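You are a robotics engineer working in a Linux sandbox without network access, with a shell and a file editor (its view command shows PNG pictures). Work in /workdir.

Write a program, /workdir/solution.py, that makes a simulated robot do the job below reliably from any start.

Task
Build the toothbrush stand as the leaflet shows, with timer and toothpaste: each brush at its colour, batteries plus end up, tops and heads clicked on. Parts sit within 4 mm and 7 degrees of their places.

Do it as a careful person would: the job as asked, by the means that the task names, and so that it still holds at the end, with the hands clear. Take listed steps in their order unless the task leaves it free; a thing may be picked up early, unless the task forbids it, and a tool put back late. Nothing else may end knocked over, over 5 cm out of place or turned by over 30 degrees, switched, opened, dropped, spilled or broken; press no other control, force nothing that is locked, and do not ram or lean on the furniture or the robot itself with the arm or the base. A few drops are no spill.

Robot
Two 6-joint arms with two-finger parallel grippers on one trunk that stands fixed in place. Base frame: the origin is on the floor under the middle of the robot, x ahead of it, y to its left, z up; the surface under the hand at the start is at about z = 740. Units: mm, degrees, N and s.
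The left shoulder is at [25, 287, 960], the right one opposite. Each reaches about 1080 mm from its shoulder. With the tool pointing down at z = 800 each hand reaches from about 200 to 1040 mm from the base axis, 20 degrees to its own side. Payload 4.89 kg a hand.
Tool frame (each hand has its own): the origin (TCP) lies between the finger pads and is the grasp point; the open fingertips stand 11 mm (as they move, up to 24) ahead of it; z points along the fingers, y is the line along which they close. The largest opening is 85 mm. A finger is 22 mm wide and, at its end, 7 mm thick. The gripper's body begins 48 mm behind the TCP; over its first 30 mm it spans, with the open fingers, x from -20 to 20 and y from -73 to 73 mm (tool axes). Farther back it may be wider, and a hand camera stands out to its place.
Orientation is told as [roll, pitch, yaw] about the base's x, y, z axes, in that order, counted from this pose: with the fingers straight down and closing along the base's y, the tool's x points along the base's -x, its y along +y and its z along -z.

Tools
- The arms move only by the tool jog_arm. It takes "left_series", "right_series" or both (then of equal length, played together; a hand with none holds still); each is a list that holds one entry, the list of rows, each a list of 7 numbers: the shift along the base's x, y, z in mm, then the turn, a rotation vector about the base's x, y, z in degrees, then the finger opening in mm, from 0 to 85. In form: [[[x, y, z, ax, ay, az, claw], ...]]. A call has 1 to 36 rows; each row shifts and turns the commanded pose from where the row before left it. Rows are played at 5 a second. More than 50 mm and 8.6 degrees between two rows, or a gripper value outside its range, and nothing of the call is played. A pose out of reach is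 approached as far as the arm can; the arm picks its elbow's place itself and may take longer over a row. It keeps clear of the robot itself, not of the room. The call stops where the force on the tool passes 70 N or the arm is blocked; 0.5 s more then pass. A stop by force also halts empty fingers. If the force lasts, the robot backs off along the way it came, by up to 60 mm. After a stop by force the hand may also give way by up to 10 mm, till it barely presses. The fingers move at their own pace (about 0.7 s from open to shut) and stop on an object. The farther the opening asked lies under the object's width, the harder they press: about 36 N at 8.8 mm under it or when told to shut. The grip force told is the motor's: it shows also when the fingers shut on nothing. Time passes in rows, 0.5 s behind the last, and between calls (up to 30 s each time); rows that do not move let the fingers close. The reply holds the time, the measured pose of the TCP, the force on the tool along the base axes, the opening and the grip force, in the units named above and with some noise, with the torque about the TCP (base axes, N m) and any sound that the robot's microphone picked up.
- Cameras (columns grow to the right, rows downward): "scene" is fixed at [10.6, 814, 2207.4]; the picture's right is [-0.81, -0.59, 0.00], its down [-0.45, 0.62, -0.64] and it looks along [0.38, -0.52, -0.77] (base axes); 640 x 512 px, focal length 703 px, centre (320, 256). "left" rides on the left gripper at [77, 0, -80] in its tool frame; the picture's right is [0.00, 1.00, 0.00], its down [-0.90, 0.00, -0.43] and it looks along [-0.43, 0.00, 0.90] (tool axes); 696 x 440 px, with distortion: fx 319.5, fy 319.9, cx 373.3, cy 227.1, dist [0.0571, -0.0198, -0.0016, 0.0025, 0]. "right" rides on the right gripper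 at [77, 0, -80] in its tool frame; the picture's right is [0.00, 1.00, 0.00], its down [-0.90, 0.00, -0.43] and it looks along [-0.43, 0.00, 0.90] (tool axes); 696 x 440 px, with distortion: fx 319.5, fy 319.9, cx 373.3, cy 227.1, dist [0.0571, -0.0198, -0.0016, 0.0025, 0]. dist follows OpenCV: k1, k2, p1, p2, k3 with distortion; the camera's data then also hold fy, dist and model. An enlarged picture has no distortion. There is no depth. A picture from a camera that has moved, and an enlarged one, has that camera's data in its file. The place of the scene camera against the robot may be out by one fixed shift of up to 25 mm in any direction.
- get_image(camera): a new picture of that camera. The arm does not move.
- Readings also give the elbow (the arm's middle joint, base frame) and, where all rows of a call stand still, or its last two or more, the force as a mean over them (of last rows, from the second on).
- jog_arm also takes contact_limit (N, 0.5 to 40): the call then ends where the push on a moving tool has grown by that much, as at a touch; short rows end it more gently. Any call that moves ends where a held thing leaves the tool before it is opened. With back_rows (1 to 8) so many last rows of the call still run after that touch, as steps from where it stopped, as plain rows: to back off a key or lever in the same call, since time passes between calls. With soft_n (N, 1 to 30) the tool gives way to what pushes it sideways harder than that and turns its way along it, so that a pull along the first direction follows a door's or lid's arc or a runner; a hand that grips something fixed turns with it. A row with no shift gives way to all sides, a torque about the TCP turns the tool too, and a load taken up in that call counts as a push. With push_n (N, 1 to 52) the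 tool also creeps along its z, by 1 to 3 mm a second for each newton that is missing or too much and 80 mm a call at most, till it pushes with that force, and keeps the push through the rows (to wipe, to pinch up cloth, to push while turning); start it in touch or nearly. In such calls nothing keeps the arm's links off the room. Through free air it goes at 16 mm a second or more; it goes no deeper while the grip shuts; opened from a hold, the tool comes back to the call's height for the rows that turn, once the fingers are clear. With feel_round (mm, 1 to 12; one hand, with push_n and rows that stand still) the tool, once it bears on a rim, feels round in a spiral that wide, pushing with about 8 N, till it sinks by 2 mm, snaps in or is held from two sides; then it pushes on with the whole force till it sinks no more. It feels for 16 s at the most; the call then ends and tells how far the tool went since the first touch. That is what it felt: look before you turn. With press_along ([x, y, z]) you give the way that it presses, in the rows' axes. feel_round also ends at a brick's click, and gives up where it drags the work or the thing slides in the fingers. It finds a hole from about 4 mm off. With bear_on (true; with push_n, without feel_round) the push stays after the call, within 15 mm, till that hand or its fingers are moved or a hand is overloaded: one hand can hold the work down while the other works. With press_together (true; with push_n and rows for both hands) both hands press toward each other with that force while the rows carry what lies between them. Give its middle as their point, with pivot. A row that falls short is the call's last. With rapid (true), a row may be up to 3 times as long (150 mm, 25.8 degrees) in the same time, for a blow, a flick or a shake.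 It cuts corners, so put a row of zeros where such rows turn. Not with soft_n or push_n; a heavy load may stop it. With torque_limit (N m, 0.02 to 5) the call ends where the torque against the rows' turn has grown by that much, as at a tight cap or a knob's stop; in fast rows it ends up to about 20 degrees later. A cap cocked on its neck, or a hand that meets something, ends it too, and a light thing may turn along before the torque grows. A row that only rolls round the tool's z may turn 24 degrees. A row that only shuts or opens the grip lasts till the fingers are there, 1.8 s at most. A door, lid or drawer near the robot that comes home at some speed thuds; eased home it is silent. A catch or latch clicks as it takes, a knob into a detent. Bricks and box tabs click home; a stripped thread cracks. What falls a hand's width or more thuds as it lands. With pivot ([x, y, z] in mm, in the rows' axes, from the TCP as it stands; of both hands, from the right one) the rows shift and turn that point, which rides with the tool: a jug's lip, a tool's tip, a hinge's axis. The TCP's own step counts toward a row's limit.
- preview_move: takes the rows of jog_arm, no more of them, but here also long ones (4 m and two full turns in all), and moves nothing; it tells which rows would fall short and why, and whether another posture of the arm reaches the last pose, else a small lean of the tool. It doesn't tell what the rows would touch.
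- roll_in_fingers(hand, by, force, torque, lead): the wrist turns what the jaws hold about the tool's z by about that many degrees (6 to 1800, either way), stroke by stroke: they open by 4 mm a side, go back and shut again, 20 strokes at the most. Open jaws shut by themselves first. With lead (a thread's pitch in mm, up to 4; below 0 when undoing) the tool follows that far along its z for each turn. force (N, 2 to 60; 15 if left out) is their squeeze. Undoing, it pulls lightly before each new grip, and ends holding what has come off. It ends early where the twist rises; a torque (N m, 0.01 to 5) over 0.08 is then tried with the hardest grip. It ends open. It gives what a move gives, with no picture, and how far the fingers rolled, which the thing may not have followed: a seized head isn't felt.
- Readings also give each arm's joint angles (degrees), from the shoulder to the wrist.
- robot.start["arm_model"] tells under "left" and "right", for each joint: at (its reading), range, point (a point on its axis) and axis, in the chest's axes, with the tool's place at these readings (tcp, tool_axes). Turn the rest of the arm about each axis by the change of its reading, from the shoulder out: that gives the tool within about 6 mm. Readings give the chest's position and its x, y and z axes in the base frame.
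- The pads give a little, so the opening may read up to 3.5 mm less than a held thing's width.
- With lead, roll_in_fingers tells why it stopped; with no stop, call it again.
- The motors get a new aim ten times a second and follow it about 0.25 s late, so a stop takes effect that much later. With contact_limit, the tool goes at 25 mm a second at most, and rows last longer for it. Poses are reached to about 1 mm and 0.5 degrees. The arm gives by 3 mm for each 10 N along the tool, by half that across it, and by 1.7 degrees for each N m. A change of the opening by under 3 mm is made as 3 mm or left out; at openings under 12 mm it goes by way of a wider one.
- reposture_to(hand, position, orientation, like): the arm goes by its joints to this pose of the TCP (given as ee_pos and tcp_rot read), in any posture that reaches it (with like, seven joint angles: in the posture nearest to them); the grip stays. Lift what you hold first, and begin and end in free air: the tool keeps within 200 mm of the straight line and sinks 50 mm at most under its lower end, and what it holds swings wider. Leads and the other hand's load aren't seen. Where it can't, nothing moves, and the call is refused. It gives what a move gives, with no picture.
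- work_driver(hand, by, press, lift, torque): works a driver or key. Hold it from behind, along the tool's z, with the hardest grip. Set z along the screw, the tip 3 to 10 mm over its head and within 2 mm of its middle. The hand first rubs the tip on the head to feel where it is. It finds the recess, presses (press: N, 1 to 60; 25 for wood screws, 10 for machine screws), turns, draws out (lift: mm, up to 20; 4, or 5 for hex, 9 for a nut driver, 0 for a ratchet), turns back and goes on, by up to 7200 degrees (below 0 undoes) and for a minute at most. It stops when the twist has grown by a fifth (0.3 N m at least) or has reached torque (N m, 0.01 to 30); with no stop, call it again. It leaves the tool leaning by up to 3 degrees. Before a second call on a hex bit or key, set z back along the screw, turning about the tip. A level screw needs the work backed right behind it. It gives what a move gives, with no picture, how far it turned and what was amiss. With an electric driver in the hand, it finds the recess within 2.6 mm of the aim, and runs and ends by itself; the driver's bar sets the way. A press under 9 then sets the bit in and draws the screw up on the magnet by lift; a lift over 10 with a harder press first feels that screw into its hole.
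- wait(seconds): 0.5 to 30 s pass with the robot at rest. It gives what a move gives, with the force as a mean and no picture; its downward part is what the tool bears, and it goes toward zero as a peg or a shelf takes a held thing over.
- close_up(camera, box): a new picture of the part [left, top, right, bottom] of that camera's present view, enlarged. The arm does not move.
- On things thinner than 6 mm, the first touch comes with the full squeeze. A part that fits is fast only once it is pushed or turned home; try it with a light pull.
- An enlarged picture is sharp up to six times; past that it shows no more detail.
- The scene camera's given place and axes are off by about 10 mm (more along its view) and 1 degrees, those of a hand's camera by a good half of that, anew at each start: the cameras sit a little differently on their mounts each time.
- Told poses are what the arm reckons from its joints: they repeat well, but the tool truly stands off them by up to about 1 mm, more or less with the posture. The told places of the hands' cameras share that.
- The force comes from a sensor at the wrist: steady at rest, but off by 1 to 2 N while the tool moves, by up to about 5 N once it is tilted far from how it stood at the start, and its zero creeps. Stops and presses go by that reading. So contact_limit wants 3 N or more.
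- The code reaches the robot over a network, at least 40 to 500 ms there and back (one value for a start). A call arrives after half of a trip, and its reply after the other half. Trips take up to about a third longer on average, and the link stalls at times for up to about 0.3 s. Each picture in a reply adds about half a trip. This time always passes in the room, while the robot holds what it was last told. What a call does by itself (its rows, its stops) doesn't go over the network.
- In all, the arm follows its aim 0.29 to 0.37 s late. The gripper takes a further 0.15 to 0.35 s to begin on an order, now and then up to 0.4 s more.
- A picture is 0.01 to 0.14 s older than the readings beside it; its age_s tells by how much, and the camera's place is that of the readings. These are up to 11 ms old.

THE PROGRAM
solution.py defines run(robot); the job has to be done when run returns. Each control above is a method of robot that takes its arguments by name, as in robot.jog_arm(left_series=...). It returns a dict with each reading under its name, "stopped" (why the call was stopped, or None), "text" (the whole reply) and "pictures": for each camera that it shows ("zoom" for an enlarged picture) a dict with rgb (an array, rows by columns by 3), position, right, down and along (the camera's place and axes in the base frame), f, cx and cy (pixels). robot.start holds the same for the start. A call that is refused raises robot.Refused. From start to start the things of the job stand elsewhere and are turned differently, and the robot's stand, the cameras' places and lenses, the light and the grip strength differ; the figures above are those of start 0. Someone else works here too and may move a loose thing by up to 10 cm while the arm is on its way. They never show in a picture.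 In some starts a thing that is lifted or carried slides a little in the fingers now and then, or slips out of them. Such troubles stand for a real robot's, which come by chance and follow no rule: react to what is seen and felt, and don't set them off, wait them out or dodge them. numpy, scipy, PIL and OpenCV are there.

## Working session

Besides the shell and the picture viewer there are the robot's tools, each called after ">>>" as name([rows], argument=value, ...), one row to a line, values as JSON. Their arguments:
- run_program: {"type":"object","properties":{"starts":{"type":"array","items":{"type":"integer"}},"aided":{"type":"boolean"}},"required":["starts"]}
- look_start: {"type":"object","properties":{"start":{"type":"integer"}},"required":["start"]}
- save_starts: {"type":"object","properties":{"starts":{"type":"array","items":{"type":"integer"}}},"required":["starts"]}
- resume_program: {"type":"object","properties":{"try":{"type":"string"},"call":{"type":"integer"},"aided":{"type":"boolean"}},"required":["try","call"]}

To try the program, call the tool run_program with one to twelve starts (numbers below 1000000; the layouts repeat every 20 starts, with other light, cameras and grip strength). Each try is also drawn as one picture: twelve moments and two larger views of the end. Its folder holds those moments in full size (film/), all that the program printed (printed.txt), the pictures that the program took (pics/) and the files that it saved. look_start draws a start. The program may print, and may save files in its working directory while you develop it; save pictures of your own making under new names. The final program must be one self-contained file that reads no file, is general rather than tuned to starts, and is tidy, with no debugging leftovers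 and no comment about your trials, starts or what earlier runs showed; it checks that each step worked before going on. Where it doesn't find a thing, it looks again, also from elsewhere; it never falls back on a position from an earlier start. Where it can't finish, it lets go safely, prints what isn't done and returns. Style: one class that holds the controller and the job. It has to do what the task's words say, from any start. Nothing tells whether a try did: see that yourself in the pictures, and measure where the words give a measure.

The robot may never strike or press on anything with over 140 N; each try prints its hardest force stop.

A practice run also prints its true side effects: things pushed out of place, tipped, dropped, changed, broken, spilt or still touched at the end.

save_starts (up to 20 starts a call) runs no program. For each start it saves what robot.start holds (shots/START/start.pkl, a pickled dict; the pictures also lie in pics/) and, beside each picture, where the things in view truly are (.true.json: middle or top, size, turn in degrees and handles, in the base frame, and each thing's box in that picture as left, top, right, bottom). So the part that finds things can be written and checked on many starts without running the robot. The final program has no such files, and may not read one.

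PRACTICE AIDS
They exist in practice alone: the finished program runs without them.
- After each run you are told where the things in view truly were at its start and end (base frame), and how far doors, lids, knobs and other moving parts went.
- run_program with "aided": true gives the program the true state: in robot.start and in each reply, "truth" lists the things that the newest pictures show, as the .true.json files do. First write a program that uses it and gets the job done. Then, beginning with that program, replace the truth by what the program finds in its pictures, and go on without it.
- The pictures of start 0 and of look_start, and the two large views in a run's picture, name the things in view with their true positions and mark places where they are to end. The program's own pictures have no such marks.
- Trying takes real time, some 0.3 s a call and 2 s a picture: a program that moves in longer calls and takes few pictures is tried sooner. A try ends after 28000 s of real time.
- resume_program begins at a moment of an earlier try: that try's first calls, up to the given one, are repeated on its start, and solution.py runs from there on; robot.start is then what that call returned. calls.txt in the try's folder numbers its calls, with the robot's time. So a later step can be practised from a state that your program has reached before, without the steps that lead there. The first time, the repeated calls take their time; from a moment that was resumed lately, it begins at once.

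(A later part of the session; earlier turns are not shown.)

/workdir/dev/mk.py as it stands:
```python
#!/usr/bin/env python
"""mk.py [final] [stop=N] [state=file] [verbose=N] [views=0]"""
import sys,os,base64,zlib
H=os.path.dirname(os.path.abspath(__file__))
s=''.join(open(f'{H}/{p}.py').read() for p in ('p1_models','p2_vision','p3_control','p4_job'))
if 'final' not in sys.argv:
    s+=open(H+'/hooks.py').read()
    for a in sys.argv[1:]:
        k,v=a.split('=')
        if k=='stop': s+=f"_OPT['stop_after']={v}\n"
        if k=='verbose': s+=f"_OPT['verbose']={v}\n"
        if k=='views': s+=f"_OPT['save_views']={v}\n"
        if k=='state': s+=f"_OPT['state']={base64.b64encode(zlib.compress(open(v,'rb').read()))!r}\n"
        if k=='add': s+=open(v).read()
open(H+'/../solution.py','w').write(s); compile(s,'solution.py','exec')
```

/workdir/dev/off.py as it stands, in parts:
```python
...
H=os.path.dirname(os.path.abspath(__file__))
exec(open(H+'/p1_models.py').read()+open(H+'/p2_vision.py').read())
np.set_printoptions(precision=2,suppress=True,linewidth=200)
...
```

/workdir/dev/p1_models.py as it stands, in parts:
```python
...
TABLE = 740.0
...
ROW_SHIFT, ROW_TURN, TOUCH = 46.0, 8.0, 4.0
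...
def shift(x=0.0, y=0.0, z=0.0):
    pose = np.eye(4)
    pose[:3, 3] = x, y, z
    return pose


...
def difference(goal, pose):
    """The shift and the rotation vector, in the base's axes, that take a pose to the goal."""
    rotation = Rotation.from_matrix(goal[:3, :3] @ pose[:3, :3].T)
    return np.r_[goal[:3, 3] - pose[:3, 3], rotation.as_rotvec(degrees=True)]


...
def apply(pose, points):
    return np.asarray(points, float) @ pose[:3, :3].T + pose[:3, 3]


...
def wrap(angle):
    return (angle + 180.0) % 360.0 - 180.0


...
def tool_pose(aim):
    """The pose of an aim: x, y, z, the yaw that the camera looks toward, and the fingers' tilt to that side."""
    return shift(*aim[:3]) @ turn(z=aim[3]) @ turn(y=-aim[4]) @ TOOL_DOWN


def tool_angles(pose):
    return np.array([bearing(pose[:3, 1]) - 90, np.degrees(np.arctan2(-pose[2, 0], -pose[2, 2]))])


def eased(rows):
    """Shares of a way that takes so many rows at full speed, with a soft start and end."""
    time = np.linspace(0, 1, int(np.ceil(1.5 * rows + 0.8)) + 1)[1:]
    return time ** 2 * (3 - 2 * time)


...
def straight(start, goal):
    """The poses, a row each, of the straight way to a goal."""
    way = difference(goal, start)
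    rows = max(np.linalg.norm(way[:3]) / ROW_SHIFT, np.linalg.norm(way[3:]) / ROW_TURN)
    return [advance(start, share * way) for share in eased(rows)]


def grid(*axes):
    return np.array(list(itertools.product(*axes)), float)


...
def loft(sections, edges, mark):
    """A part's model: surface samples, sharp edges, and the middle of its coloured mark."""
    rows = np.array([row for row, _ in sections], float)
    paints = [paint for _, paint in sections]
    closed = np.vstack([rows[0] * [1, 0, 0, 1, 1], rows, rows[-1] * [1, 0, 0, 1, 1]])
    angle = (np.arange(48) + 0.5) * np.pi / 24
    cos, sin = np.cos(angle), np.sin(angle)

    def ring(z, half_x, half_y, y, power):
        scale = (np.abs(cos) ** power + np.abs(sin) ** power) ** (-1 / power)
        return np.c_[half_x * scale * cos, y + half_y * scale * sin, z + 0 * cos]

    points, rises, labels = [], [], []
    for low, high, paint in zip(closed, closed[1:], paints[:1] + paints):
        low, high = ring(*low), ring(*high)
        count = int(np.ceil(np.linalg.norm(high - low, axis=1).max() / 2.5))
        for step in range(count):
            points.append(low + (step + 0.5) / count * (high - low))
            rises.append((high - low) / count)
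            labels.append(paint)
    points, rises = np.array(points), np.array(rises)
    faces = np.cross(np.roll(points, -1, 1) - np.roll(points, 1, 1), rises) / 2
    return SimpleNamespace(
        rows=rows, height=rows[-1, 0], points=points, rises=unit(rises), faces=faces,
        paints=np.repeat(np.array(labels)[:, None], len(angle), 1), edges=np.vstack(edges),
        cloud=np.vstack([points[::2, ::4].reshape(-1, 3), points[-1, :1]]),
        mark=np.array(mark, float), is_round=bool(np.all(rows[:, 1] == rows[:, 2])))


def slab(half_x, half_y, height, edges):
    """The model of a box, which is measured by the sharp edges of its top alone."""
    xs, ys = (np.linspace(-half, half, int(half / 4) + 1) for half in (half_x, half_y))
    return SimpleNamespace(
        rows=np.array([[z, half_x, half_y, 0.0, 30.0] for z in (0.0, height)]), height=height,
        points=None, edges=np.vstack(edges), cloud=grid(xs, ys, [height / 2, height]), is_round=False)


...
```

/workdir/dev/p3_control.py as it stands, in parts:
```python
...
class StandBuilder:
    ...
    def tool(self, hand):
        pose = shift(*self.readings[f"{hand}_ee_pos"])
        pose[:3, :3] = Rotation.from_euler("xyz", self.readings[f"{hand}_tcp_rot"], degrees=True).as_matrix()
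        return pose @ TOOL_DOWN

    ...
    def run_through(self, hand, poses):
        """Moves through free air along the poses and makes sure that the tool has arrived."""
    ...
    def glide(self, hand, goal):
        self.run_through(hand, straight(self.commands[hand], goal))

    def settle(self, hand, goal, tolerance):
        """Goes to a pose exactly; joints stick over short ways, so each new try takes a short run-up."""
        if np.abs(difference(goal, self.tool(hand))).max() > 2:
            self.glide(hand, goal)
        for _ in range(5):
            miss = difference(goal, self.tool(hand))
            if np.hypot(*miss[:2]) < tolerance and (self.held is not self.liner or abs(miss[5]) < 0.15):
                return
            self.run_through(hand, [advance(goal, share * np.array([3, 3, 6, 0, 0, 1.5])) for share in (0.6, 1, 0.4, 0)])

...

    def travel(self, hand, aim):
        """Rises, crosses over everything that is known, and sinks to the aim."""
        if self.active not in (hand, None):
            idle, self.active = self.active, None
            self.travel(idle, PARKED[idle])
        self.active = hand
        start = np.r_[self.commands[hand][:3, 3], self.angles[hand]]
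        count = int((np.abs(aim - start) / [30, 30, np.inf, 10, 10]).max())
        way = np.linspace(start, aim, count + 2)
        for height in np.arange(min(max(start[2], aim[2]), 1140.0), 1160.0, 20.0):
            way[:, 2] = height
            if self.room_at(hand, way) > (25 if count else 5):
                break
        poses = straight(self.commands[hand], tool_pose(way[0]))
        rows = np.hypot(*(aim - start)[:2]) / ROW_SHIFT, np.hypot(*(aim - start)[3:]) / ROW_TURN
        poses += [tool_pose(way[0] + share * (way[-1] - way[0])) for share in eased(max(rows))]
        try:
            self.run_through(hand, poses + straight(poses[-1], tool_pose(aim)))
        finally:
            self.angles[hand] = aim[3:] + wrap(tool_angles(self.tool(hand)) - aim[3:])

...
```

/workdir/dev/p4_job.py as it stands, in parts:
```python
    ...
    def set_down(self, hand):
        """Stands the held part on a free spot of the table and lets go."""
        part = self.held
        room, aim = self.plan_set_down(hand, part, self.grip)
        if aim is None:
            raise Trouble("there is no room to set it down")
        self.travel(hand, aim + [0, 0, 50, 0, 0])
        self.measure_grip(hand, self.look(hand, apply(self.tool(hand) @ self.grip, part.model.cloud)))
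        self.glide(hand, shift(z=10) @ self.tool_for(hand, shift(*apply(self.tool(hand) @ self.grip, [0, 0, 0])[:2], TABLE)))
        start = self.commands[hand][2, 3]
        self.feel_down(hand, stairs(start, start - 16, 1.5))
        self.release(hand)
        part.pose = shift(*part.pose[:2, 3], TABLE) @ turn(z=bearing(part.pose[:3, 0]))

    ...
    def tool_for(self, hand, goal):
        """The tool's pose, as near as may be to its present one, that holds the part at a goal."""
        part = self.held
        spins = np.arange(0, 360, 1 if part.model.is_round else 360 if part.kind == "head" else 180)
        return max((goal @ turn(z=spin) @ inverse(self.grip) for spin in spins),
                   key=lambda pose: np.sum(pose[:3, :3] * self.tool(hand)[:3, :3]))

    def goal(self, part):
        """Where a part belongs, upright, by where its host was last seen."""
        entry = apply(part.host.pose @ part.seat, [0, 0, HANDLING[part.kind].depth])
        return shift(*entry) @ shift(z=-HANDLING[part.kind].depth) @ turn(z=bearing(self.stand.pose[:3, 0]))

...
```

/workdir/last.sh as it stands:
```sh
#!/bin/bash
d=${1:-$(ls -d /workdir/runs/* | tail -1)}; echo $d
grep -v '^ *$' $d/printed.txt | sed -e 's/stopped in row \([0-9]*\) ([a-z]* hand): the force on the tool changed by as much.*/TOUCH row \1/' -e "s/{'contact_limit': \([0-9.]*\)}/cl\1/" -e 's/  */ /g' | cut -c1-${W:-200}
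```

```bash
cd /workdir/dev; python - <<'EOF'
s=open('p1_models.py').read()
s=s.replace("cloud=grid(xs, ys, [height / 2, height])","cloud=grid(xs, ys, [0, height / 2, height])")
s=s.replace("cloud=np.vstack([points[::2, ::4].reshape(-1, 3), points[-1, :1]])","cloud=np.vstack([points[::2, ::4].reshape(-1, 3), points[-1, :1]])")
open('p1_models.py','w').write(s)
s=open('p3_control.py').read()
s=s.replace('''        if np.abs(difference(goal, self.tool(hand))).max() > 2:
            self.glide(hand, goal)
''','''        if np.abs(difference(goal, self.tool(hand))).max() > 2:
            self.travel(hand, np.r_[goal[:3, 3], self.angles[hand] + wrap(tool_angles(goal) - self.angles[hand])], goal)
''')
s=s.replace('''    def travel(self, hand, aim):
        """Rises, crosses over everything that is known, and sinks to the aim."""''','''    def travel(self, hand, aim, end=None):
        """Rises, crosses over everything that is known, and sinks to the aim, or to an exact pose near it."""''')
s=s.replace('''        poses = straight(self.commands[hand], tool_pose(way[0]))
        rows = np.hypot(*(aim - start)[:2]) / ROW_SHIFT, np.hypot(*(aim - start)[3:]) / ROW_TURN
        poses += [tool_pose(way[0] + share * (way[-1] - way[0])) for share in eased(max(rows))]
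        try:
            self.run_through(hand, poses + straight(poses[-1], tool_pose(aim)))''','''        poses = straight(self.commands[hand], tool_pose(way[0]))
        rows = np.hypot(*(aim - start)[:2]) / ROW_SHIFT, np.hypot(*(aim - start)[3:]) / ROW_TURN
        poses += [tool_pose(way[0] + share * (way[-1] - way[0])) for share in eased(max(rows))]
        try:
            self.run_through(hand, poses + straight(poses[-1], tool_pose(aim) if end is None else end))''')
open('p3_control.py','w').write(s)
s=open('p4_job.py').read()
s=s.replace('''        self.glide(hand, shift(z=10) @ self.tool_for(hand, shift(*apply(self.tool(hand) @ self.grip, [0, 0, 0])[:2], TABLE)))''','''        self.settle(hand, self.tool_for(hand, shift(*(self.tool(hand) @ self.grip)[:2, 3], TABLE + 10)), 3.0)''')
open('p4_job.py','w').write(s)
EOF
python mk.py state=../runs/014_start2/state_69.pkl
```

```text
(no output)
```

>>> resume_program(try="014_start2", call=69, aided=true)

```text
start 2: the program ran to its end; ended at 783 s after 289 calls; force stops 0; side effects: none; picture: runs/015_start2/film.png
truly, at the start (base frame, mm): stone stand middle [525.0, -99.0, 753.0], turned -91.0 degrees; white liner middle [425.0, -180.0, 756.0], turned 86.0 degrees; red brush barrel middle [654.0, 100.0, 769.0], turned 166.0 degrees; brush battery middle [601.0, 312.0, 765.0], turned 17.0 degrees; yellow brush barrel middle [659.0, 34.0, 769.0], turned 154.0 degrees; brush battery middle [603.0, -38.0, 765.0], turned 60.0 degrees; green brush barrel middle [494.0, 161.0, 769.0], turned -135.0 degrees; brush battery middle [838.0, 135.0, 765.0], turned 51.0 degrees; blue brush barrel middle [736.0, 55.0, 769.0], turned -165.0 degrees; brush battery middle [614.0, 273.0,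 765.0], turned 110.0 degrees; sand timer middle [435.0, -30.0, 782.0], turned 161.0 degrees; mint toothpaste middle [498.0, -332.0, 800.0], turned 2.0 degrees; red motor top middle [600.0, -316.0, 781.0], turned -91.0 degrees; red brush head middle [727.0, -531.0, 789.0], turned -82.0 degrees; yellow motor top middle [590.0, -622.0, 751.0], turned -122.0 degrees; yellow brush head middle [721.0, -488.0, 789.0], turned -82.0 degrees
truly, at the end (base frame, mm): stone stand middle [525.0, -99.0, 753.0], turned -91.0 degrees; white liner middle [525.0, -99.0, 762.0], turned 89.0 degrees; red brush barrel middle [525.0, -17.0, 779.0], turned -163.0 degrees; brush battery middle [525.0, -72.0, 795.0], turned 65.0 degrees; yellow brush barrel middle [525.0, -72.0, 779.0], turned -162.0 degrees; brush battery middle [524.0, -127.0, 795.0], turned 58.0 degrees; green brush barrel middle [524.0, -127.0, 779.0], turned -100.0 degrees; brush battery middle [525.0, -17.0, 795.0], turned 43.0 degrees; blue brush barrel middle [524.0, -182.0, 779.0], turned -120.0 degrees; brush battery middle [524.0, -182.0, 795.0], turned 101.0 degrees; sand timer middle [435.0, -30.0, 782.0], turned 161.0 degrees; mint toothpaste middle [498.0, -332.0, 800.0], turned 2.0 degrees; red motor top middle [525.0, -17.0, 842.0], turned -60.0 degrees; red brush head middle [727.0, -531.0, 789.0], turned -82.0 degrees; yellow motor top middle [525.0, -72.0, 842.0], turned -105.0 degrees; yellow brush head middle [721.0, -488.0, 789.0], turned -82.0 degrees
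```

```bash
cd /workdir; ./last.sh | grep -v "cl8.0.*0.[01] *$" | grep -v "n1 d\[0. 0. 0.\]" | grep -v "_fit_\|^ grip" | cut -c1-165 | head -120
```

```text
/workdir/runs/015_start2
== take liner None call 69 t 148.0 wall 0
 f000_confirm_liner_None share 0.77 moved [-0.45 -0.12 0. 0. 0. -1.35] at [ 425.55 -180.12 740. ] vs truth [ 0.55 -0.12 0. ] yaw 85.7/86.0 tilt 0.0/0
 f001_measure_grip_liner_None share 0.86 moved [ 0.52 -0.16 0.24 -0.06 -0.01 -0.04] at [605.65 -98.72 824.44] vs truth [ 0.65 -0.73 0.44] yaw 89.3/89.0 tilt 0.0/0
 f002_measure_host_stand_None share 1.00 moved [-0.07 -1.05 0.39 -0. 0. -0.05] at [525.25 -99.48 740.5 ] vs truth [ 0.25 -0.48 0.5 ] yaw -90.7/-91.0 tilt 0.0/0
 #86 t193.6 r n18 d[ 0. 0. -31.01] cl12 -> [524.7, -99.7, 791.3] [0.1, 0.0, 89.7] F[0.5, 0.6, 0.5] o40.0/46.2 TOUCH row 18
RESULT liner None left to go -0.2613453672089463 []
== take barrel red call 90 t 198.4 wall 34
 f004_confirm_barrel_red share 0.74 moved [-0.74 0.55 -0. 0. -0. -0. ] at [654.08 100.3 740. ] vs truth [ 0.08 0.3 -0. ] yaw -0.0/166.0 tilt 0.0/0
 f005_measure_grip_barrel_red share 0.99 moved [ 0.45 0.04 0.07 -0.02 -0.62 0. ] at [526.16 -17.38 823.67] vs truth [ 0.79 0.78 -0.34] yaw 29.0/-165.0 tilt 0.8/0
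 f006_measure_host_liner_None share 0.92 moved [ 0.13 1.3 -0. 0. 0. -0.01] at [524.9 -98.39 746.5 ] vs truth [-0.1 0.61 0.5 ] yaw -90.5/90.0 tilt 0.0/0
 #102 t234.1 l n20 d[ 0. 0. -38.99] cl12 -> [526.0, -16.2, 804.7] [0.4, 0.0, -0.3] F[-1.2, -0.3, 1.1] o22.8/47.7 TOUCH row 20
RESULT barrel red left to go -0.32845313673954024 []
== take barrel yellow call 106 t 238.9 wall 62
 f008_confirm_barrel_yellow share 0.85 moved [-0.92 -0.11 0. 0. -0. -0. ] at [659.54 34.16 740. ] vs truth [0.54 0.16 0. ] yaw -0.0/154.0 tilt 0.0/0
 f009_measure_grip_barrel_yellow share 0.99 moved [ 0.16 0.12 0.06 0.35 -0.43 0. ] at [525.91 -70.57 823.56] vs truth [0.73 0.22 0.55] yaw 44.1/-162.0 tilt 0.6/0
 f010_measure_host_liner_None share 0.91 moved [ 0.29 -0.31 -0.31 -0. -0. 0.1 ] at [525.2 -98.7 746.19] vs truth [0.2 0.3 0.19] yaw -90.4/90.0 tilt 0.0/0
 #117 t265.6 l n20 d[ 0. 0. -38.93] cl12 -> [524.8, -71.8, 804.6] [-0.2, 0.0, 43.8] F[-0.6, -1.9, 1.2] o22.8/47.5 TOUCH row 20
RESULT barrel yellow left to go -0.23452420346848157 []
== take barrel green call 121 t 270.4 wall 86
 f012_confirm_barrel_green share 0.77 moved [-1.55 -0.35 -0. 0. -0. 0. ] at [494.8 161.31 740. ] vs truth [ 0.8 0.31 -0. ] yaw 0.0/-135.0 tilt 0.0/0
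 #126 t282.0 l n8 d[ 0. 0. -35.88] cl8.0 -> [494.8, 161.7, 794.1] [-0.3, 0.0, 0.2] F[-0.5, -1.0, 0.9] o39.6/0.2 
 f013_measure_grip_barrel_green share 0.96 moved [ 0.23 0.58 -0.02 0.4 -0.49 -0. ] at [ 524.81 -125.02 822.98] vs truth [ 0.77 0.63 -0.02] yaw 44.6/-100.0 tilt 0.7/0
 f014_measure_host_liner_None share 0.92 moved [-0.03 0.07 -0.13 -0. -0. -0.01] at [525.16 -98.63 746.06] vs truth [0.16 0.37 0.06] yaw -90.4/90.0 tilt 0.0/0
 #132 t298.5 l n20 d[ 0. 0. -38.8] cl12 -> [524.5, -126.3, 804.3] [-0.2, 0.1, 44.8] F[-0.2, -1.0, 1.5] o22.0/47.9 TOUCH row 20
RESULT barrel green left to go -0.07938874803721774 []
== take barrel blue call 136 t 303.4 wall 112
 f016_confirm_barrel_blue share 0.83 moved [-1.65 0.05 -0. 0. -0. -0. ] at [736.6 55.88 740. ] vs truth [ 0.6 0.88 -0. ] yaw -0.0/-165.0 tilt 0.0/0
 f017_measure_grip_barrel_blue share 0.99 moved [ 0.39 0.33 -0.02 0.47 -0.57 0. ] at [ 525.17 -180.84 823.18] vs truth [0.88 0.07 0.18] yaw 44.2/-121.0 tilt 0.6/0
 f018_measure_host_liner_None share 0.91 moved [-0.2 -0.24 0.24 -0. -0. -0.05] at [524.96 -98.87 746.3 ] vs truth [-0.04 0.13 0.3 ] yaw -90.5/89.0 tilt 0.0/0
 #147 t331.2 l n20 d[ 0. 0. -38.96] cl12 -> [523.9, -182.0, 804.6] [-0.1, 0.0, 44.0] F[-1.2, -0.5, 1.0] o22.8/47.4 TOUCH row 20
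RESULT barrel blue left to go 0.08290834480339981 []
== take battery purple call 151 t 336.0 wall 136
 f020_confirm_battery_purple share 0.82 moved [ 0.6 0.26 -0. 0. -0. 0. ] at [839.34 135.63 740. ] vs truth [1.34 0.63 0.15] yaw 0.0/51.0 tilt 0.0/0
 f021_measure_grip_battery_purple share 0.95 moved [-0.34 -0.1 0.08 -0.03 0.33 0. ] at [524.8 -15.47 854.58] vs truth [ 0.86 0.49 -0.27] yaw -0.4/47.0 tilt 0.1/0
 f022_measure_host_barrel_red share 0.94 moved [ 0.34 0.12 -0. 0. -0. 0. ] at [525.32 -15.7 750.5 ] vs truth [0.32 0.3 0.5 ] yaw -90.7/-164.0 tilt 0.0/0
 #163 t366.2 l n18 d[ 0. 0. -35.4] cl12 -> [525.7, -15.2, 834.6] [0.1, -0.2, -0.4] F[-0.9, -0.6, 0.0] o13.6/47.2 
RESULT battery purple left to go 7.682804750258811 []
== take battery purple call 167 t 371.0 wall 160
 f024_confirm_battery_purple share 0.80 moved [ 0.1 -0.1 -0. 0. -0. 0. ] at [601.45 312.53 740. ] vs truth [0.45 0.53 0.15] yaw 0.0/17.0 tilt 0.0/0
 f025_measure_grip_battery_purple share 0.92 moved [ 0.25 0. 0.12 -0.03 0.23 -0. ] at [524.99 -72.07 854.63] vs truth [ 0.23 0.08 -0.22] yaw 44.4/61.0 tilt 0.6/1
 f026_measure_host_barrel_yellow share 0.93 moved [ 0.15 0.21 0. 0. 0. -0. ] at [524.83 -71.68 750.19] vs truth [0.83 0.32 0.19] yaw -90.7/-162.0 tilt 0.0/0
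 #179 t400.4 l n18 d[ 0. 0. -35.51] cl12 -> [525.2, -71.5, 833.9] [0.2, 0.0, -0.6] F[-0.7, -0.9, 0.6] o14.0/47.2 
RESULT battery purple left to go 7.035546298998611 []
== take battery purple call 183 t 405.7 wall 185
 f028_confirm_battery_purple share 0.80 moved [ 0.65 0.87 -0. -0. -0. -0. ] at [603.35 -36.94 740. ] vs truth [0.35 1.06 0.15] yaw -0.0/60.0 tilt 0.0/0
 f029_measure_grip_battery_purple share 1.00 moved [-0.04 -0.24 0.09 -0.01 0.21 -0. ] at [ 523.91 -127.79 854.28] vs truth [ 1. 0.39 -0.57] yaw -0.6/59.0 tilt 0.5/0
 f030_measure_host_barrel_green share 0.96 moved [ 0.38 0.18 0. 0. 0. -0. ] at [ 524.49 -126.54 750.06] vs truth [0.49 0.46 0.06] yaw -90.7/-100.0 tilt 0.0/0
 #194 t430.0 l n18 d[ 0. 0. -35.54] cl12 -> [524.3, -126.7, 835.1] [-0.2, 0.0, -0.7] F[-0.2, -1.2, 0.4] o14.0/47.9 
RESULT battery purple left to go 7.725446965803258 []
== take battery purple call 198 t 434.8 wall 209
 f032_confirm_battery_purple share 0.86 moved [ 0.18 0.64 -0. -0. -0. 0. ] at [614.08 273.37 740. ] vs truth [0.08 0.37 0.15] yaw 0.0/110.0 tilt 0.0/0
 f033_measure_grip_battery_purple share 0.91 moved [-0.14 0.25 0.05 -0.02 0.17 -0. ] at [ 524.53 -181.09 853.85] vs truth [ 0.56 0.92 -0. ] yaw -0.5/110.0 tilt 0.1/0
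 f034_measure_host_barrel_blue share 0.97 moved [-0.05 0.1 -0. 0. 0. -0. ] at [ 523.93 -181.9 750.3 ] vs truth [-0.07 0.1 0.3 ] yaw -90.7/-121.0 tilt 0.0/0
 #214 t472.8 l n18 d[ 0. 0. -35.64] cl12 -> [523.4, -181.9, 836.2] [0.0, 0.2, -0.8] F[-1.5, -1.0, 0.7] o14.0/47.5 
RESULT battery purple left to go 7.158354930278847 []
== take top red call 218 t 477.6 wall 245
 f036_confirm_top_red share 0.85 moved [-0.22 -0.07 -0. 0. -0. 0. ] at [ 599.99 -316.1 740. ] vs truth [-0.01 -0.1 0.5 ] yaw 0.0/-91.0 tilt 0.0/0
 f037_measure_grip_top_red share 1.00 moved [-0.71 -0.11 0.05 -0.15 0.62 0. ] at [524.91 -15.59 858.45] vs truth [-0.55 -0.54 -0.05] yaw 29.0/-62.0 tilt 0.7/0
 f038_measure_host_barrel_red share 0.95 moved [-0.8 -1.01 -0. 0. 0. 0. ] at [524.52 -16.71 750.5 ] vs truth [-0.48 -0.71 0.5 ] yaw -90.7/-164.0 tilt 0.0/0
 #231 t518.0 r n27 d[ 0. 0. -27.02] cl5.0 -> [525.7, -16.1, 841.6] [0.1, 0.3, 14.5] F[0.7, 0.1, 1.8] o22.4/47.5 TOUCH row 27
first touch 1.2562778260979712
 #232 t521.5 r n14 d[ 0. 0. -26.26] cl40.0 -> [526.6, -16.4, 837.8] [-0.1, -0.2, 14.5] F[-0.1, -0.4, -0.2] o22.4/47.6 heard: snap TOUCH row 13
RESULT top red left to go -2.543722173902097 ['heard: snap']
== take top yellow call 236 t 526.5 wall 291
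 f040_confirm_top_yellow share 0.85 moved [ 0.18 0.11 0. 0. -0. 0.52] at [ 611.39 -586.95 751.5 ] vs truth [-0.59 -0.15 -0.22] yaw 58.0/-122.0 tilt 91.0/91
 f041_measure_grip_top_yellow share 0.83 moved [-1.14 -0.47 -0.68 -0.02 0.26 -0.02] at [ 587.39 -622.84 789.57] vs truth [-1.13 -0.81 -0.93] yaw -0.2/180.0 tilt 0.7/
 #249 t564.4 r n11 d[ 0. 0. -16.] cl4.0 -> [571.4, -621.9, 772.0] [-0.1, -45.5, -0.2] F[-1.0, -1.2, -0.7] o22.8/47.5 TOUCH row 10
 f042_confirm_top_yellow share 0.89 moved [-0.22 -0.11 -0. 0. -0. 0. ] at [ 587.8 -622.45 740. ] vs truth [-0.2 -0.45 0.5 ] yaw -0.2/180.0 tilt 0.0/0
 f043_measure_grip_top_yellow share 0.96 moved [ 0.23 -0.59 0.07 -0.55 0.17 -0. ] at [524.93 -72.34 858.07] vs truth [-0.2 -0.02 0.57] yaw 74.4/-106.0 tilt 0.5/0
 f044_measure_host_barrel_yellow share 0.96 moved [-0.48 -0.85 0. 0. 0. -0. ] at [524.35 -72.53 750.19] vs truth [ 0.35 -0.53 0.19] yaw -90.7/-162.0 tilt 0.0/0
 #266 t607.6 r n27 d[ 0. 0. -26.87] cl5.0 -> [524.5, -72.4, 841.6] [0.0, -0.6, 74.5] F[0.4, 0.0, 0.9] o22.8/47.4 TOUCH row 27
first touch 1.2826481125620148
 #267 t611.0 r n14 d[ 0. 0. -26.28] cl40.0 -> [525.4, -71.5, 838.1] [0.1, -0.7, 74.5] F[0.6, 1.2, -1.1] o22.8/47.7 heard: snap TOUCH row 12
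RESULT top yellow left to go -2.217351887437985 ['heard: snap']
== take top green call 271 t 616.0 wall 378
 f046_confirm_top_green share 0.85 moved [ 0.45 0.35 0. 0. -0. 0.08] at [ 688.51 -271.55 751.5 ] 
the green top: there is no room to stand it up
 found top gre 674,-311L
== take top green call 287 t 646.6 wall 400
 f047_confirm_top_green share 0.85 moved [ 0.09 0.2 0. 0. -0. 0.14] at [ 688.4 -271.66 751.5 ] 
the green top: there is no room to stand it up
 found top gre 674,-311L
== take top green call 303 t 677.4 wall 423
 f048_confirm_top_green share 0.85 moved [ 0.45 0.38 0. 0. -0. 0.08] at [ 688.68 -271.75 751.5 ] 
the green top: there is no room to stand it up
 found top gre 674,-311L
== take top green call 319 t 707.6 wall 445
 f049_confirm_top_green share 0.84 moved [ 0.41 -0.31 0. 0. -0. -0.02] at [ 688.59 -271.9 751.5 ] 
the green top: there is no room to stand it up
 found top gre 674,-311L
== take top green call 335 t 737.8 wall 468
 f050_confirm_top_green share 0.84 moved [ 0.53 0.06 0. 0. -0. 0.01] at [ 688.64 -271.73 751.5 ] 
the green top: there is no room to stand it up
 found top gre 674,-311L
== take top green call 351 t 768.1 wall 490
 f051_confirm_top_green share 0.82 moved [ 0.51 0.14 0. 0. -0. 0.01] at [ 688.8 -271.63 751.5 ] 
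the green top: there is no room to stand it up
wall 501 
```

```bash
cd /workdir; wc -l dev/*.py; cat dev/p1_models.py
```

```text
    57 dev/ba.py
    58 dev/ba2.py
    50 dev/base.py
    19 dev/col.py
    20 dev/e1.py
    40 dev/e2.py
    25 dev/e3.py
    10 dev/e4.py
    42 dev/fit0.py
    84 dev/hooks.py
    15 dev/mk.py
    24 dev/off.py
   300 dev/p1_models.py
   438 dev/p2_vision.py
   232 dev/p3_control.py
   300 dev/p4_job.py
    18 dev/r2.py
    27 dev/r3.py
    27 dev/rect.py
    10 dev/t_cal.py
    38 dev/t_find.py
    39 dev/x1.py
    25 dev/x2.py
  1898 total
"""Build the toothbrush stand that the leaflet shows, with two arms and their hand cameras.

Parts are found by matching coloured models to survey pictures and measured by fitting the
models' edges to close-ups. Each is measured again in the fingers, fitted by touch and checked.
Units are mm, degrees and N. A pose is a 4 x 4 matrix. A part's frame has its origin in the
middle of its foot and z up; the stand's x runs from red to blue and its dots face -y.
"""
import itertools
from types import SimpleNamespace

import cv2
import numpy as np
from scipy.optimize import least_squares
from scipy.spatial.transform import Rotation

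HANDS = ("left", "right")
COLOURS = ("red", "yellow", "green", "blue")
SLOTS = dict(zip(COLOURS, (-82.5, -27.5, 27.5, 82.5)))
HUES = {"red": (3, 9), "orange": (22, 5.5), "wood": (31, 7), "yellow": (47, 8), "green": (127, 22),
        "teal": (176, 17), "blue": (216, 14), "purple": (265, 22)}
TABLE = 740.0
RACK_HEIGHT = 12.0
DOT_Y = -29.55
CAMERA_PLACE = np.array([77.0, 0.0, -80.0])
CAMERA_AXES = np.array([[0.0, -0.9027, -0.4303], [1.0, 0.0, 0.0], [0.0, -0.4303, 0.9027]])
TOOL_DOWN = np.diag([-1.0, 1.0, -1.0, 1.0])
OPEN, ROOMY, WRIST_RADIUS = 85.0, 15.0, 85.0
ATTEMPTS = 6
ROW_SHIFT, ROW_TURN, TOUCH = 46.0, 8.0, 4.0
PARKED = {"left": np.array([480.0, 520.0, 1100.0, 0.0, 0.0]), "right": np.array([480.0, -520.0, 1100.0, 0.0, 0.0])}
SURVEY = {"left": [(460, 60), (670, 60), (670, 360), (460, 360)],
          "right": [(460, -460), (670, -460), (670, -200), (460, -200)]}
CALIBRATION = [(0, 290, -80, -15), (-50, 270, -10, -42), (50, 270, 0, -5), (0, 290, 80, -15), (50, 250, 30, -30),
               (-40, 330, 0, -20)]  # place along the stand, distance, yaw, tilt
# By kind: the fingertips' height on the part, its width there, the opening asked to hold it,
# the way from first meeting its host to its seat, and the push that seats it.
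HANDLING = {kind: SimpleNamespace(tips=tips, width=width, squeeze=squeeze, depth=depth, push=push)
            for kind, (tips, width, squeeze, depth, push) in {
                "liner": (21.5, 40, 0, 20, 12), "barrel": (30, 23, 0, 28, 12), "battery": (32, 14.2, 0, 38, 12),
                "top": (16, 23, 0, 20, 40), "head": (48, 10.5, 0, 18, 40), "timer": (72, 25, 20, 20, 12),
                "paste": (105, 4, 0, 20, 12)}.items()}
LEAFLET_AXES = np.array([[0.492, 0.0, 0.870], [0.0, 1.0, 0.0]])
RAY_STEPS = np.r_[0.8, 1.5, 2.5, np.arange(4.0, 130.0, 3.5)]


# ---------------------------------------------------------------- geometry

def shift(x=0.0, y=0.0, z=0.0):
    pose = np.eye(4)
    pose[:3, 3] = x, y, z
    return pose


def turn(x=0.0, y=0.0, z=0.0):
    """The pose that turns by this rotation vector."""
    pose = np.eye(4)
    pose[:3, :3] = cv2.Rodrigues(np.radians([x, y, z]))[0]
    return pose


def twist(six):
    return shift(*six[:3]) @ turn(*six[3:])


def difference(goal, pose):
    """The shift and the rotation vector, in the base's axes, that take a pose to the goal."""
    rotation = Rotation.from_matrix(goal[:3, :3] @ pose[:3, :3].T)
    return np.r_[goal[:3, 3] - pose[:3, 3], rotation.as_rotvec(degrees=True)]


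def advance(pose, six):
    return shift(*pose[:3, 3] + six[:3]) @ turn(*six[3:]) @ shift(*-pose[:3, 3]) @ pose


def inverse(pose):
    return np.linalg.inv(pose)


def apply(pose, points):
    return np.asarray(points, float) @ pose[:3, :3].T + pose[:3, 3]


def unit(vectors):
    return vectors / np.maximum(np.linalg.norm(vectors, axis=-1, keepdims=True), 1e-9)


def wrap(angle):
    return (angle + 180.0) % 360.0 - 180.0


def bearing(vector):
    return float(np.degrees(np.arctan2(vector[1], vector[0])))


def lean(pose):
    """The angle between a pose's z and the vertical."""
    return float(np.degrees(np.arccos(np.clip(pose[2, 2], -1.0, 1.0))))


def tool_pose(aim):
    """The pose of an aim: x, y, z, the yaw that the camera looks toward, and the fingers' tilt to that side."""
    return shift(*aim[:3]) @ turn(z=aim[3]) @ turn(y=-aim[4]) @ TOOL_DOWN


def tool_angles(pose):
    return np.array([bearing(pose[:3, 1]) - 90, np.degrees(np.arctan2(-pose[2, 0], -pose[2, 2]))])


def eased(rows):
    """Shares of a way that takes so many rows at full speed, with a soft start and end."""
    time = np.linspace(0, 1, int(np.ceil(1.5 * rows + 0.8)) + 1)[1:]
    return time ** 2 * (3 - 2 * time)


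def stairs(start, end, step):
    """Heights from below the start down to the end, at most a step apart."""
    return list(np.linspace(start, end, int(np.ceil(max(start - end, 0) / step)) + 1)[1:])


def straight(start, goal):
    """The poses, a row each, of the straight way to a goal."""
    way = difference(goal, start)
    rows = max(np.linalg.norm(way[:3]) / ROW_SHIFT, np.linalg.norm(way[3:]) / ROW_TURN)
    return [advance(start, share * way) for share in eased(rows)]


def grid(*axes):
    return np.array(list(itertools.product(*axes)), float)


def ramp(values, low, high):
    return np.clip((values - low) / (high - low), 0.0, 1.0)


# ---------------------------------------------------------------- models

def circle(z, radius, x=0.0, y=0.0, count=40):
    """Points of a level circle, each followed by its tangent."""
    angle = (np.arange(count) + 0.5) * 2 * np.pi / count
    cos, sin = np.cos(angle), np.sin(angle)
    return np.c_[x + radius * cos, y + radius * sin, z + 0 * cos, -sin, cos, 0 * cos]


def line(start, end, count):
    """Points of a straight edge, each followed by its tangent."""
    start, end = np.array(start, float), np.array(end, float)
    along = (np.arange(count)[:, None] + 0.5) / count
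    return np.c_[start + along * (end - start), np.tile(unit(end - start), (count, 1))]


def rectangle(z, half_x, half_y, corner=3.0):
    sides = []
    for side in (-1, 1):
        sides.append(line([corner - half_x, side * half_y, z], [half_x - corner, side * half_y, z], 40))
        sides.append(line([side * half_x, corner - half_y, z], [side * half_x, half_y - corner, z], 14))
    return np.vstack(sides)


def section(z, half_x, paint, half_y=None, y=0.0, power=2.0):
    """A level cut through a part, a superellipse; its paint holds up to the next cut."""
    return (z, half_x, half_x if half_y is None else half_y, y, power), paint


def loft(sections, edges, mark):
    """A part's model: surface samples, sharp edges, and the middle of its coloured mark."""
    rows = np.array([row for row, _ in sections], float)
    paints = [paint for _, paint in sections]
    closed = np.vstack([rows[0] * [1, 0, 0, 1, 1], rows, rows[-1] * [1, 0, 0, 1, 1]])
    angle = (np.arange(48) + 0.5) * np.pi / 24
    cos, sin = np.cos(angle), np.sin(angle)

    def ring(z, half_x, half_y, y, power):
        scale = (np.abs(cos) ** power + np.abs(sin) ** power) ** (-1 / power)
        return np.c_[half_x * scale * cos, y + half_y * scale * sin, z + 0 * cos]

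    points, rises, labels = [], [], []
    for low, high, paint in zip(closed, closed[1:], paints[:1] + paints):
        low, high = ring(*low), ring(*high)
        count = int(np.ceil(np.linalg.norm(high - low, axis=1).max() / 2.5))
        for step in range(count):
            points.append(low + (step + 0.5) / count * (high - low))
            rises.append((high - low) / count)
            labels.append(paint)
    points, rises = np.array(points), np.array(rises)
    faces = np.cross(np.roll(points, -1, 1) - np.roll(points, 1, 1), rises) / 2
    return SimpleNamespace(
        rows=rows, height=rows[-1, 0], points=points, rises=unit(rises), faces=faces,
        paints=np.repeat(np.array(labels)[:, None], len(angle), 1), edges=np.vstack(edges),
        cloud=np.vstack([points[::2, ::4].reshape(-1, 3), points[-1, :1]]),
        mark=np.array(mark, float), is_round=bool(np.all(rows[:, 1] == rows[:, 2])))


def slab(half_x, half_y, height, edges):
    """The model of a box, which is measured by the sharp edges of its top alone."""
    xs, ys = (np.linspace(-half, half, int(half / 4) + 1) for half in (half_x, half_y))
    return SimpleNamespace(
        rows=np.array([[z, half_x, half_y, 0.0, 30.0] for z in (0.0, height)]), height=height,
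        points=None, edges=np.vstack(edges), cloud=grid(xs, ys, [0, height / 2, height]), is_round=False)


MODELS = {
    "stand": slab(175, 40, 26, [rectangle(26, 110.5, 20.55), circle(26, 13.95, -143), circle(26, 17.55, 143)]
                  + [circle(26, 5.57, x, DOT_Y, 24) for x in SLOTS.values()]),
    "liner": slab(110, 20, 32, [rectangle(31.3, 109.6, 19.6, 6)]
                  + [circle(32, 13.15, x) for x in SLOTS.values()]),
    "barrel": loft([section(0, 11.5, "own"), section(50, 11.5, "own"), section(50, 9.25, "own"),
                    section(58, 9.25, "own")],
                   [circle(0.4, 11.3), circle(50, 11.5), circle(58, 9.25), circle(58, 8.1)], (0, 0, 33)),
    "battery": loft([section(0, 7.1, "own"), section(34.5, 7.1, "white"), section(48.7, 7.1, "any"),
                     section(48.7, 2.5, "any"), section(50.3, 2.5, "any")],
                    [circle(0.3, 7.1), circle(34.5, 7.1), circle(48.7, 7.1)], (0, 0, 17)),
    "top": loft([section(0, 11.5, "white"), section(22, 11.5, "own"), section(40, 11.4, "white"),
                 section(57, 9.2, "white"), section(65, 7.0, "white"), section(65, 1.6, "any"),
                 section(82, 1.6, "any"), section(83, 0.8, "any")],
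                [circle(0, 11.5), circle(22, 11.5), circle(40, 11.4), circle(65, 7.0)], (0, 0, 31)),
    "head": loft([section(0, 6.5, "white"), section(2, 6.5, "own"), section(11, 6.5, "white"),
                  section(19, 6.5, "white"), section(30, 4.5, "white"), section(52, 3.7, "white"),
                  section(52, 5.0, "white", 8.5, -3, 6), section(58.5, 5.0, "bristle", 8.5, -3, 6),
                  section(65, 5.0, "white", 8.5, -3, 6), section(72, 5.0, "white", 8.5, -3, 6),
                  section(72, 5.25, "white", 2.5, 3, 4), section(74, 5.0, "white", 2.3, 3, 4)],
                 [circle(0, 6.5), circle(2, 6.5), circle(11, 6.5), line([-4, 5.2, 74], [4, 5.2, 74], 8),
                  line([-4.9, 1, 73.7], [-4.9, 5, 73.7], 4), line([4.9, 1, 73.7], [4.9, 5, 73.7], 4)],
                 (0, 0, 6.5)),
    "timer": loft([section(0, 12.5, "own"), section(12, 12.5, "own"), section(12, 11.7, "any"),
                   section(73, 11.7, "any"), section(73, 12.5, "own"), section(85, 12.5, "own")],
                  [circle(0.4, 12.3), circle(12, 12.5), circle(73, 12.5), circle(84.6, 12.3)], (0, 0, 82)),
    "paste": loft([section(0, 16, "own"), section(20, 16, "white"), section(57, 19.2, "label", 10.0),
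                   section(76, 20.9, "white", 6.9), section(112, 24, "white", 1.0),
                   section(120, 24, "white", 1.0, 0, 4)],
                  [circle(0.4, 15.8), circle(20, 16), line([-23, 0, 120.1], [23, 0, 120.1], 30)], (0, 0, 10)),
}
MODELS["head"].paints[(MODELS["head"].paints == "bristle") & (MODELS["head"].points[..., 1] < 0)] = "own"
MODELS["paste"].paints[(MODELS["paste"].paints == "label") & (abs(MODELS["paste"].points[..., 0]) < 12)] = "own"


def new_thing(kind, colour=None, host=None, seat=None):
    """A thing that has not been found yet; it belongs at the pose seat in the frame of its host."""
    return SimpleNamespace(kind=kind, colour=colour, model=MODELS[kind], pose=None, host=host, seat=seat, fitted=False)


def name(part):
    if part.kind == "battery":
        return f"the battery of the {part.host.colour} brush"
    return f"the {part.colour} {part.kind}" if part.colour in COLOURS else f"the {part.kind}"


def inside(thing, points, skin=0.35):
    """Which points lie deeper than the skin within a thing."""
    local, rows = apply(inverse(thing.pose), points), thing.model.rows
    z = local[..., 2]
    half_x, half_y, y, power = (np.interp(z, rows[:, 0], rows[:, k]) for k in range(1, 5))
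    across = np.abs(local[..., 0]) / np.maximum(half_x - skin, 0.01)
    deep = np.abs(local[..., 1] - y) / np.maximum(half_y - skin, 0.01)
    within = np.minimum(across, 2) ** power + np.minimum(deep, 2) ** power < 1
    return within & (z > skin) & (z < thing.model.height - skin)


def cloud(thing):
    return apply(thing.pose, thing.model.cloud)


def middle(thing):
    return apply(thing.pose, [0, 0, thing.model.height / 2])


def fingertip(opening):
    """How far the fingertips stand ahead of the TCP; the fingers swing on 57 mm links."""
    return np.sqrt(57.15 ** 2 - (opening / 2 - 6.2) ** 2) - 32.6


def hand_boxes(opening):
    """The hand as boxes (low and high corner) in the tool frame; the first six are the fingers."""
    tip, gap = fingertip(opening), opening / 2
    finger = [[-11, gap, tip - 38, 11, gap + 7.5, tip], [-9, gap + 7, tip - 42, 9, gap + 13.5, tip - 6],
              [-16, gap + 2, tip - 66, 16, gap + 33, tip - 39]]
    mirrored = [[x0, -y1, z0, x1, -y0, z1] for x0, y0, z0, x1, y1, z1 in finger]
    links = max(56.0, gap + 34)
    body = [[-20, -links, -70, 20, links, -46], [-20, -links - 11, -103, 20, links + 11, -58],
            [-38, -38, -330, 38, 38, -102], [-56, -19, -121, -30, 19, -82], [38, -22, -127, 99, 22, -82]]
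    return np.array(finger + mirrored + body, float).reshape(-1, 2, 3)


def box_gap(boxes, points):
    """The least distance from the points to the boxes."""
    beyond = np.maximum(np.maximum(boxes[:, :1] - points, points - boxes[:, 1:]), 0.0)
    return float(np.sqrt((beyond ** 2).sum(-1).min())) if len(points) else np.inf


def nearby(points, place):
    return points[np.linalg.norm(points - place, axis=1) < 300]


def corners(boxes):
    return np.vstack([grid(*box.T) for box in boxes])


def line_gap(start, end, points):
    """The least distance from the points to a straight stretch."""
    share = np.clip((points - start) @ (end - start) / np.sum((end - start) ** 2), 0, 1)
    return float(np.linalg.norm(points - start - share[:, None] * (end - start), axis=1).min(initial=np.inf))
```

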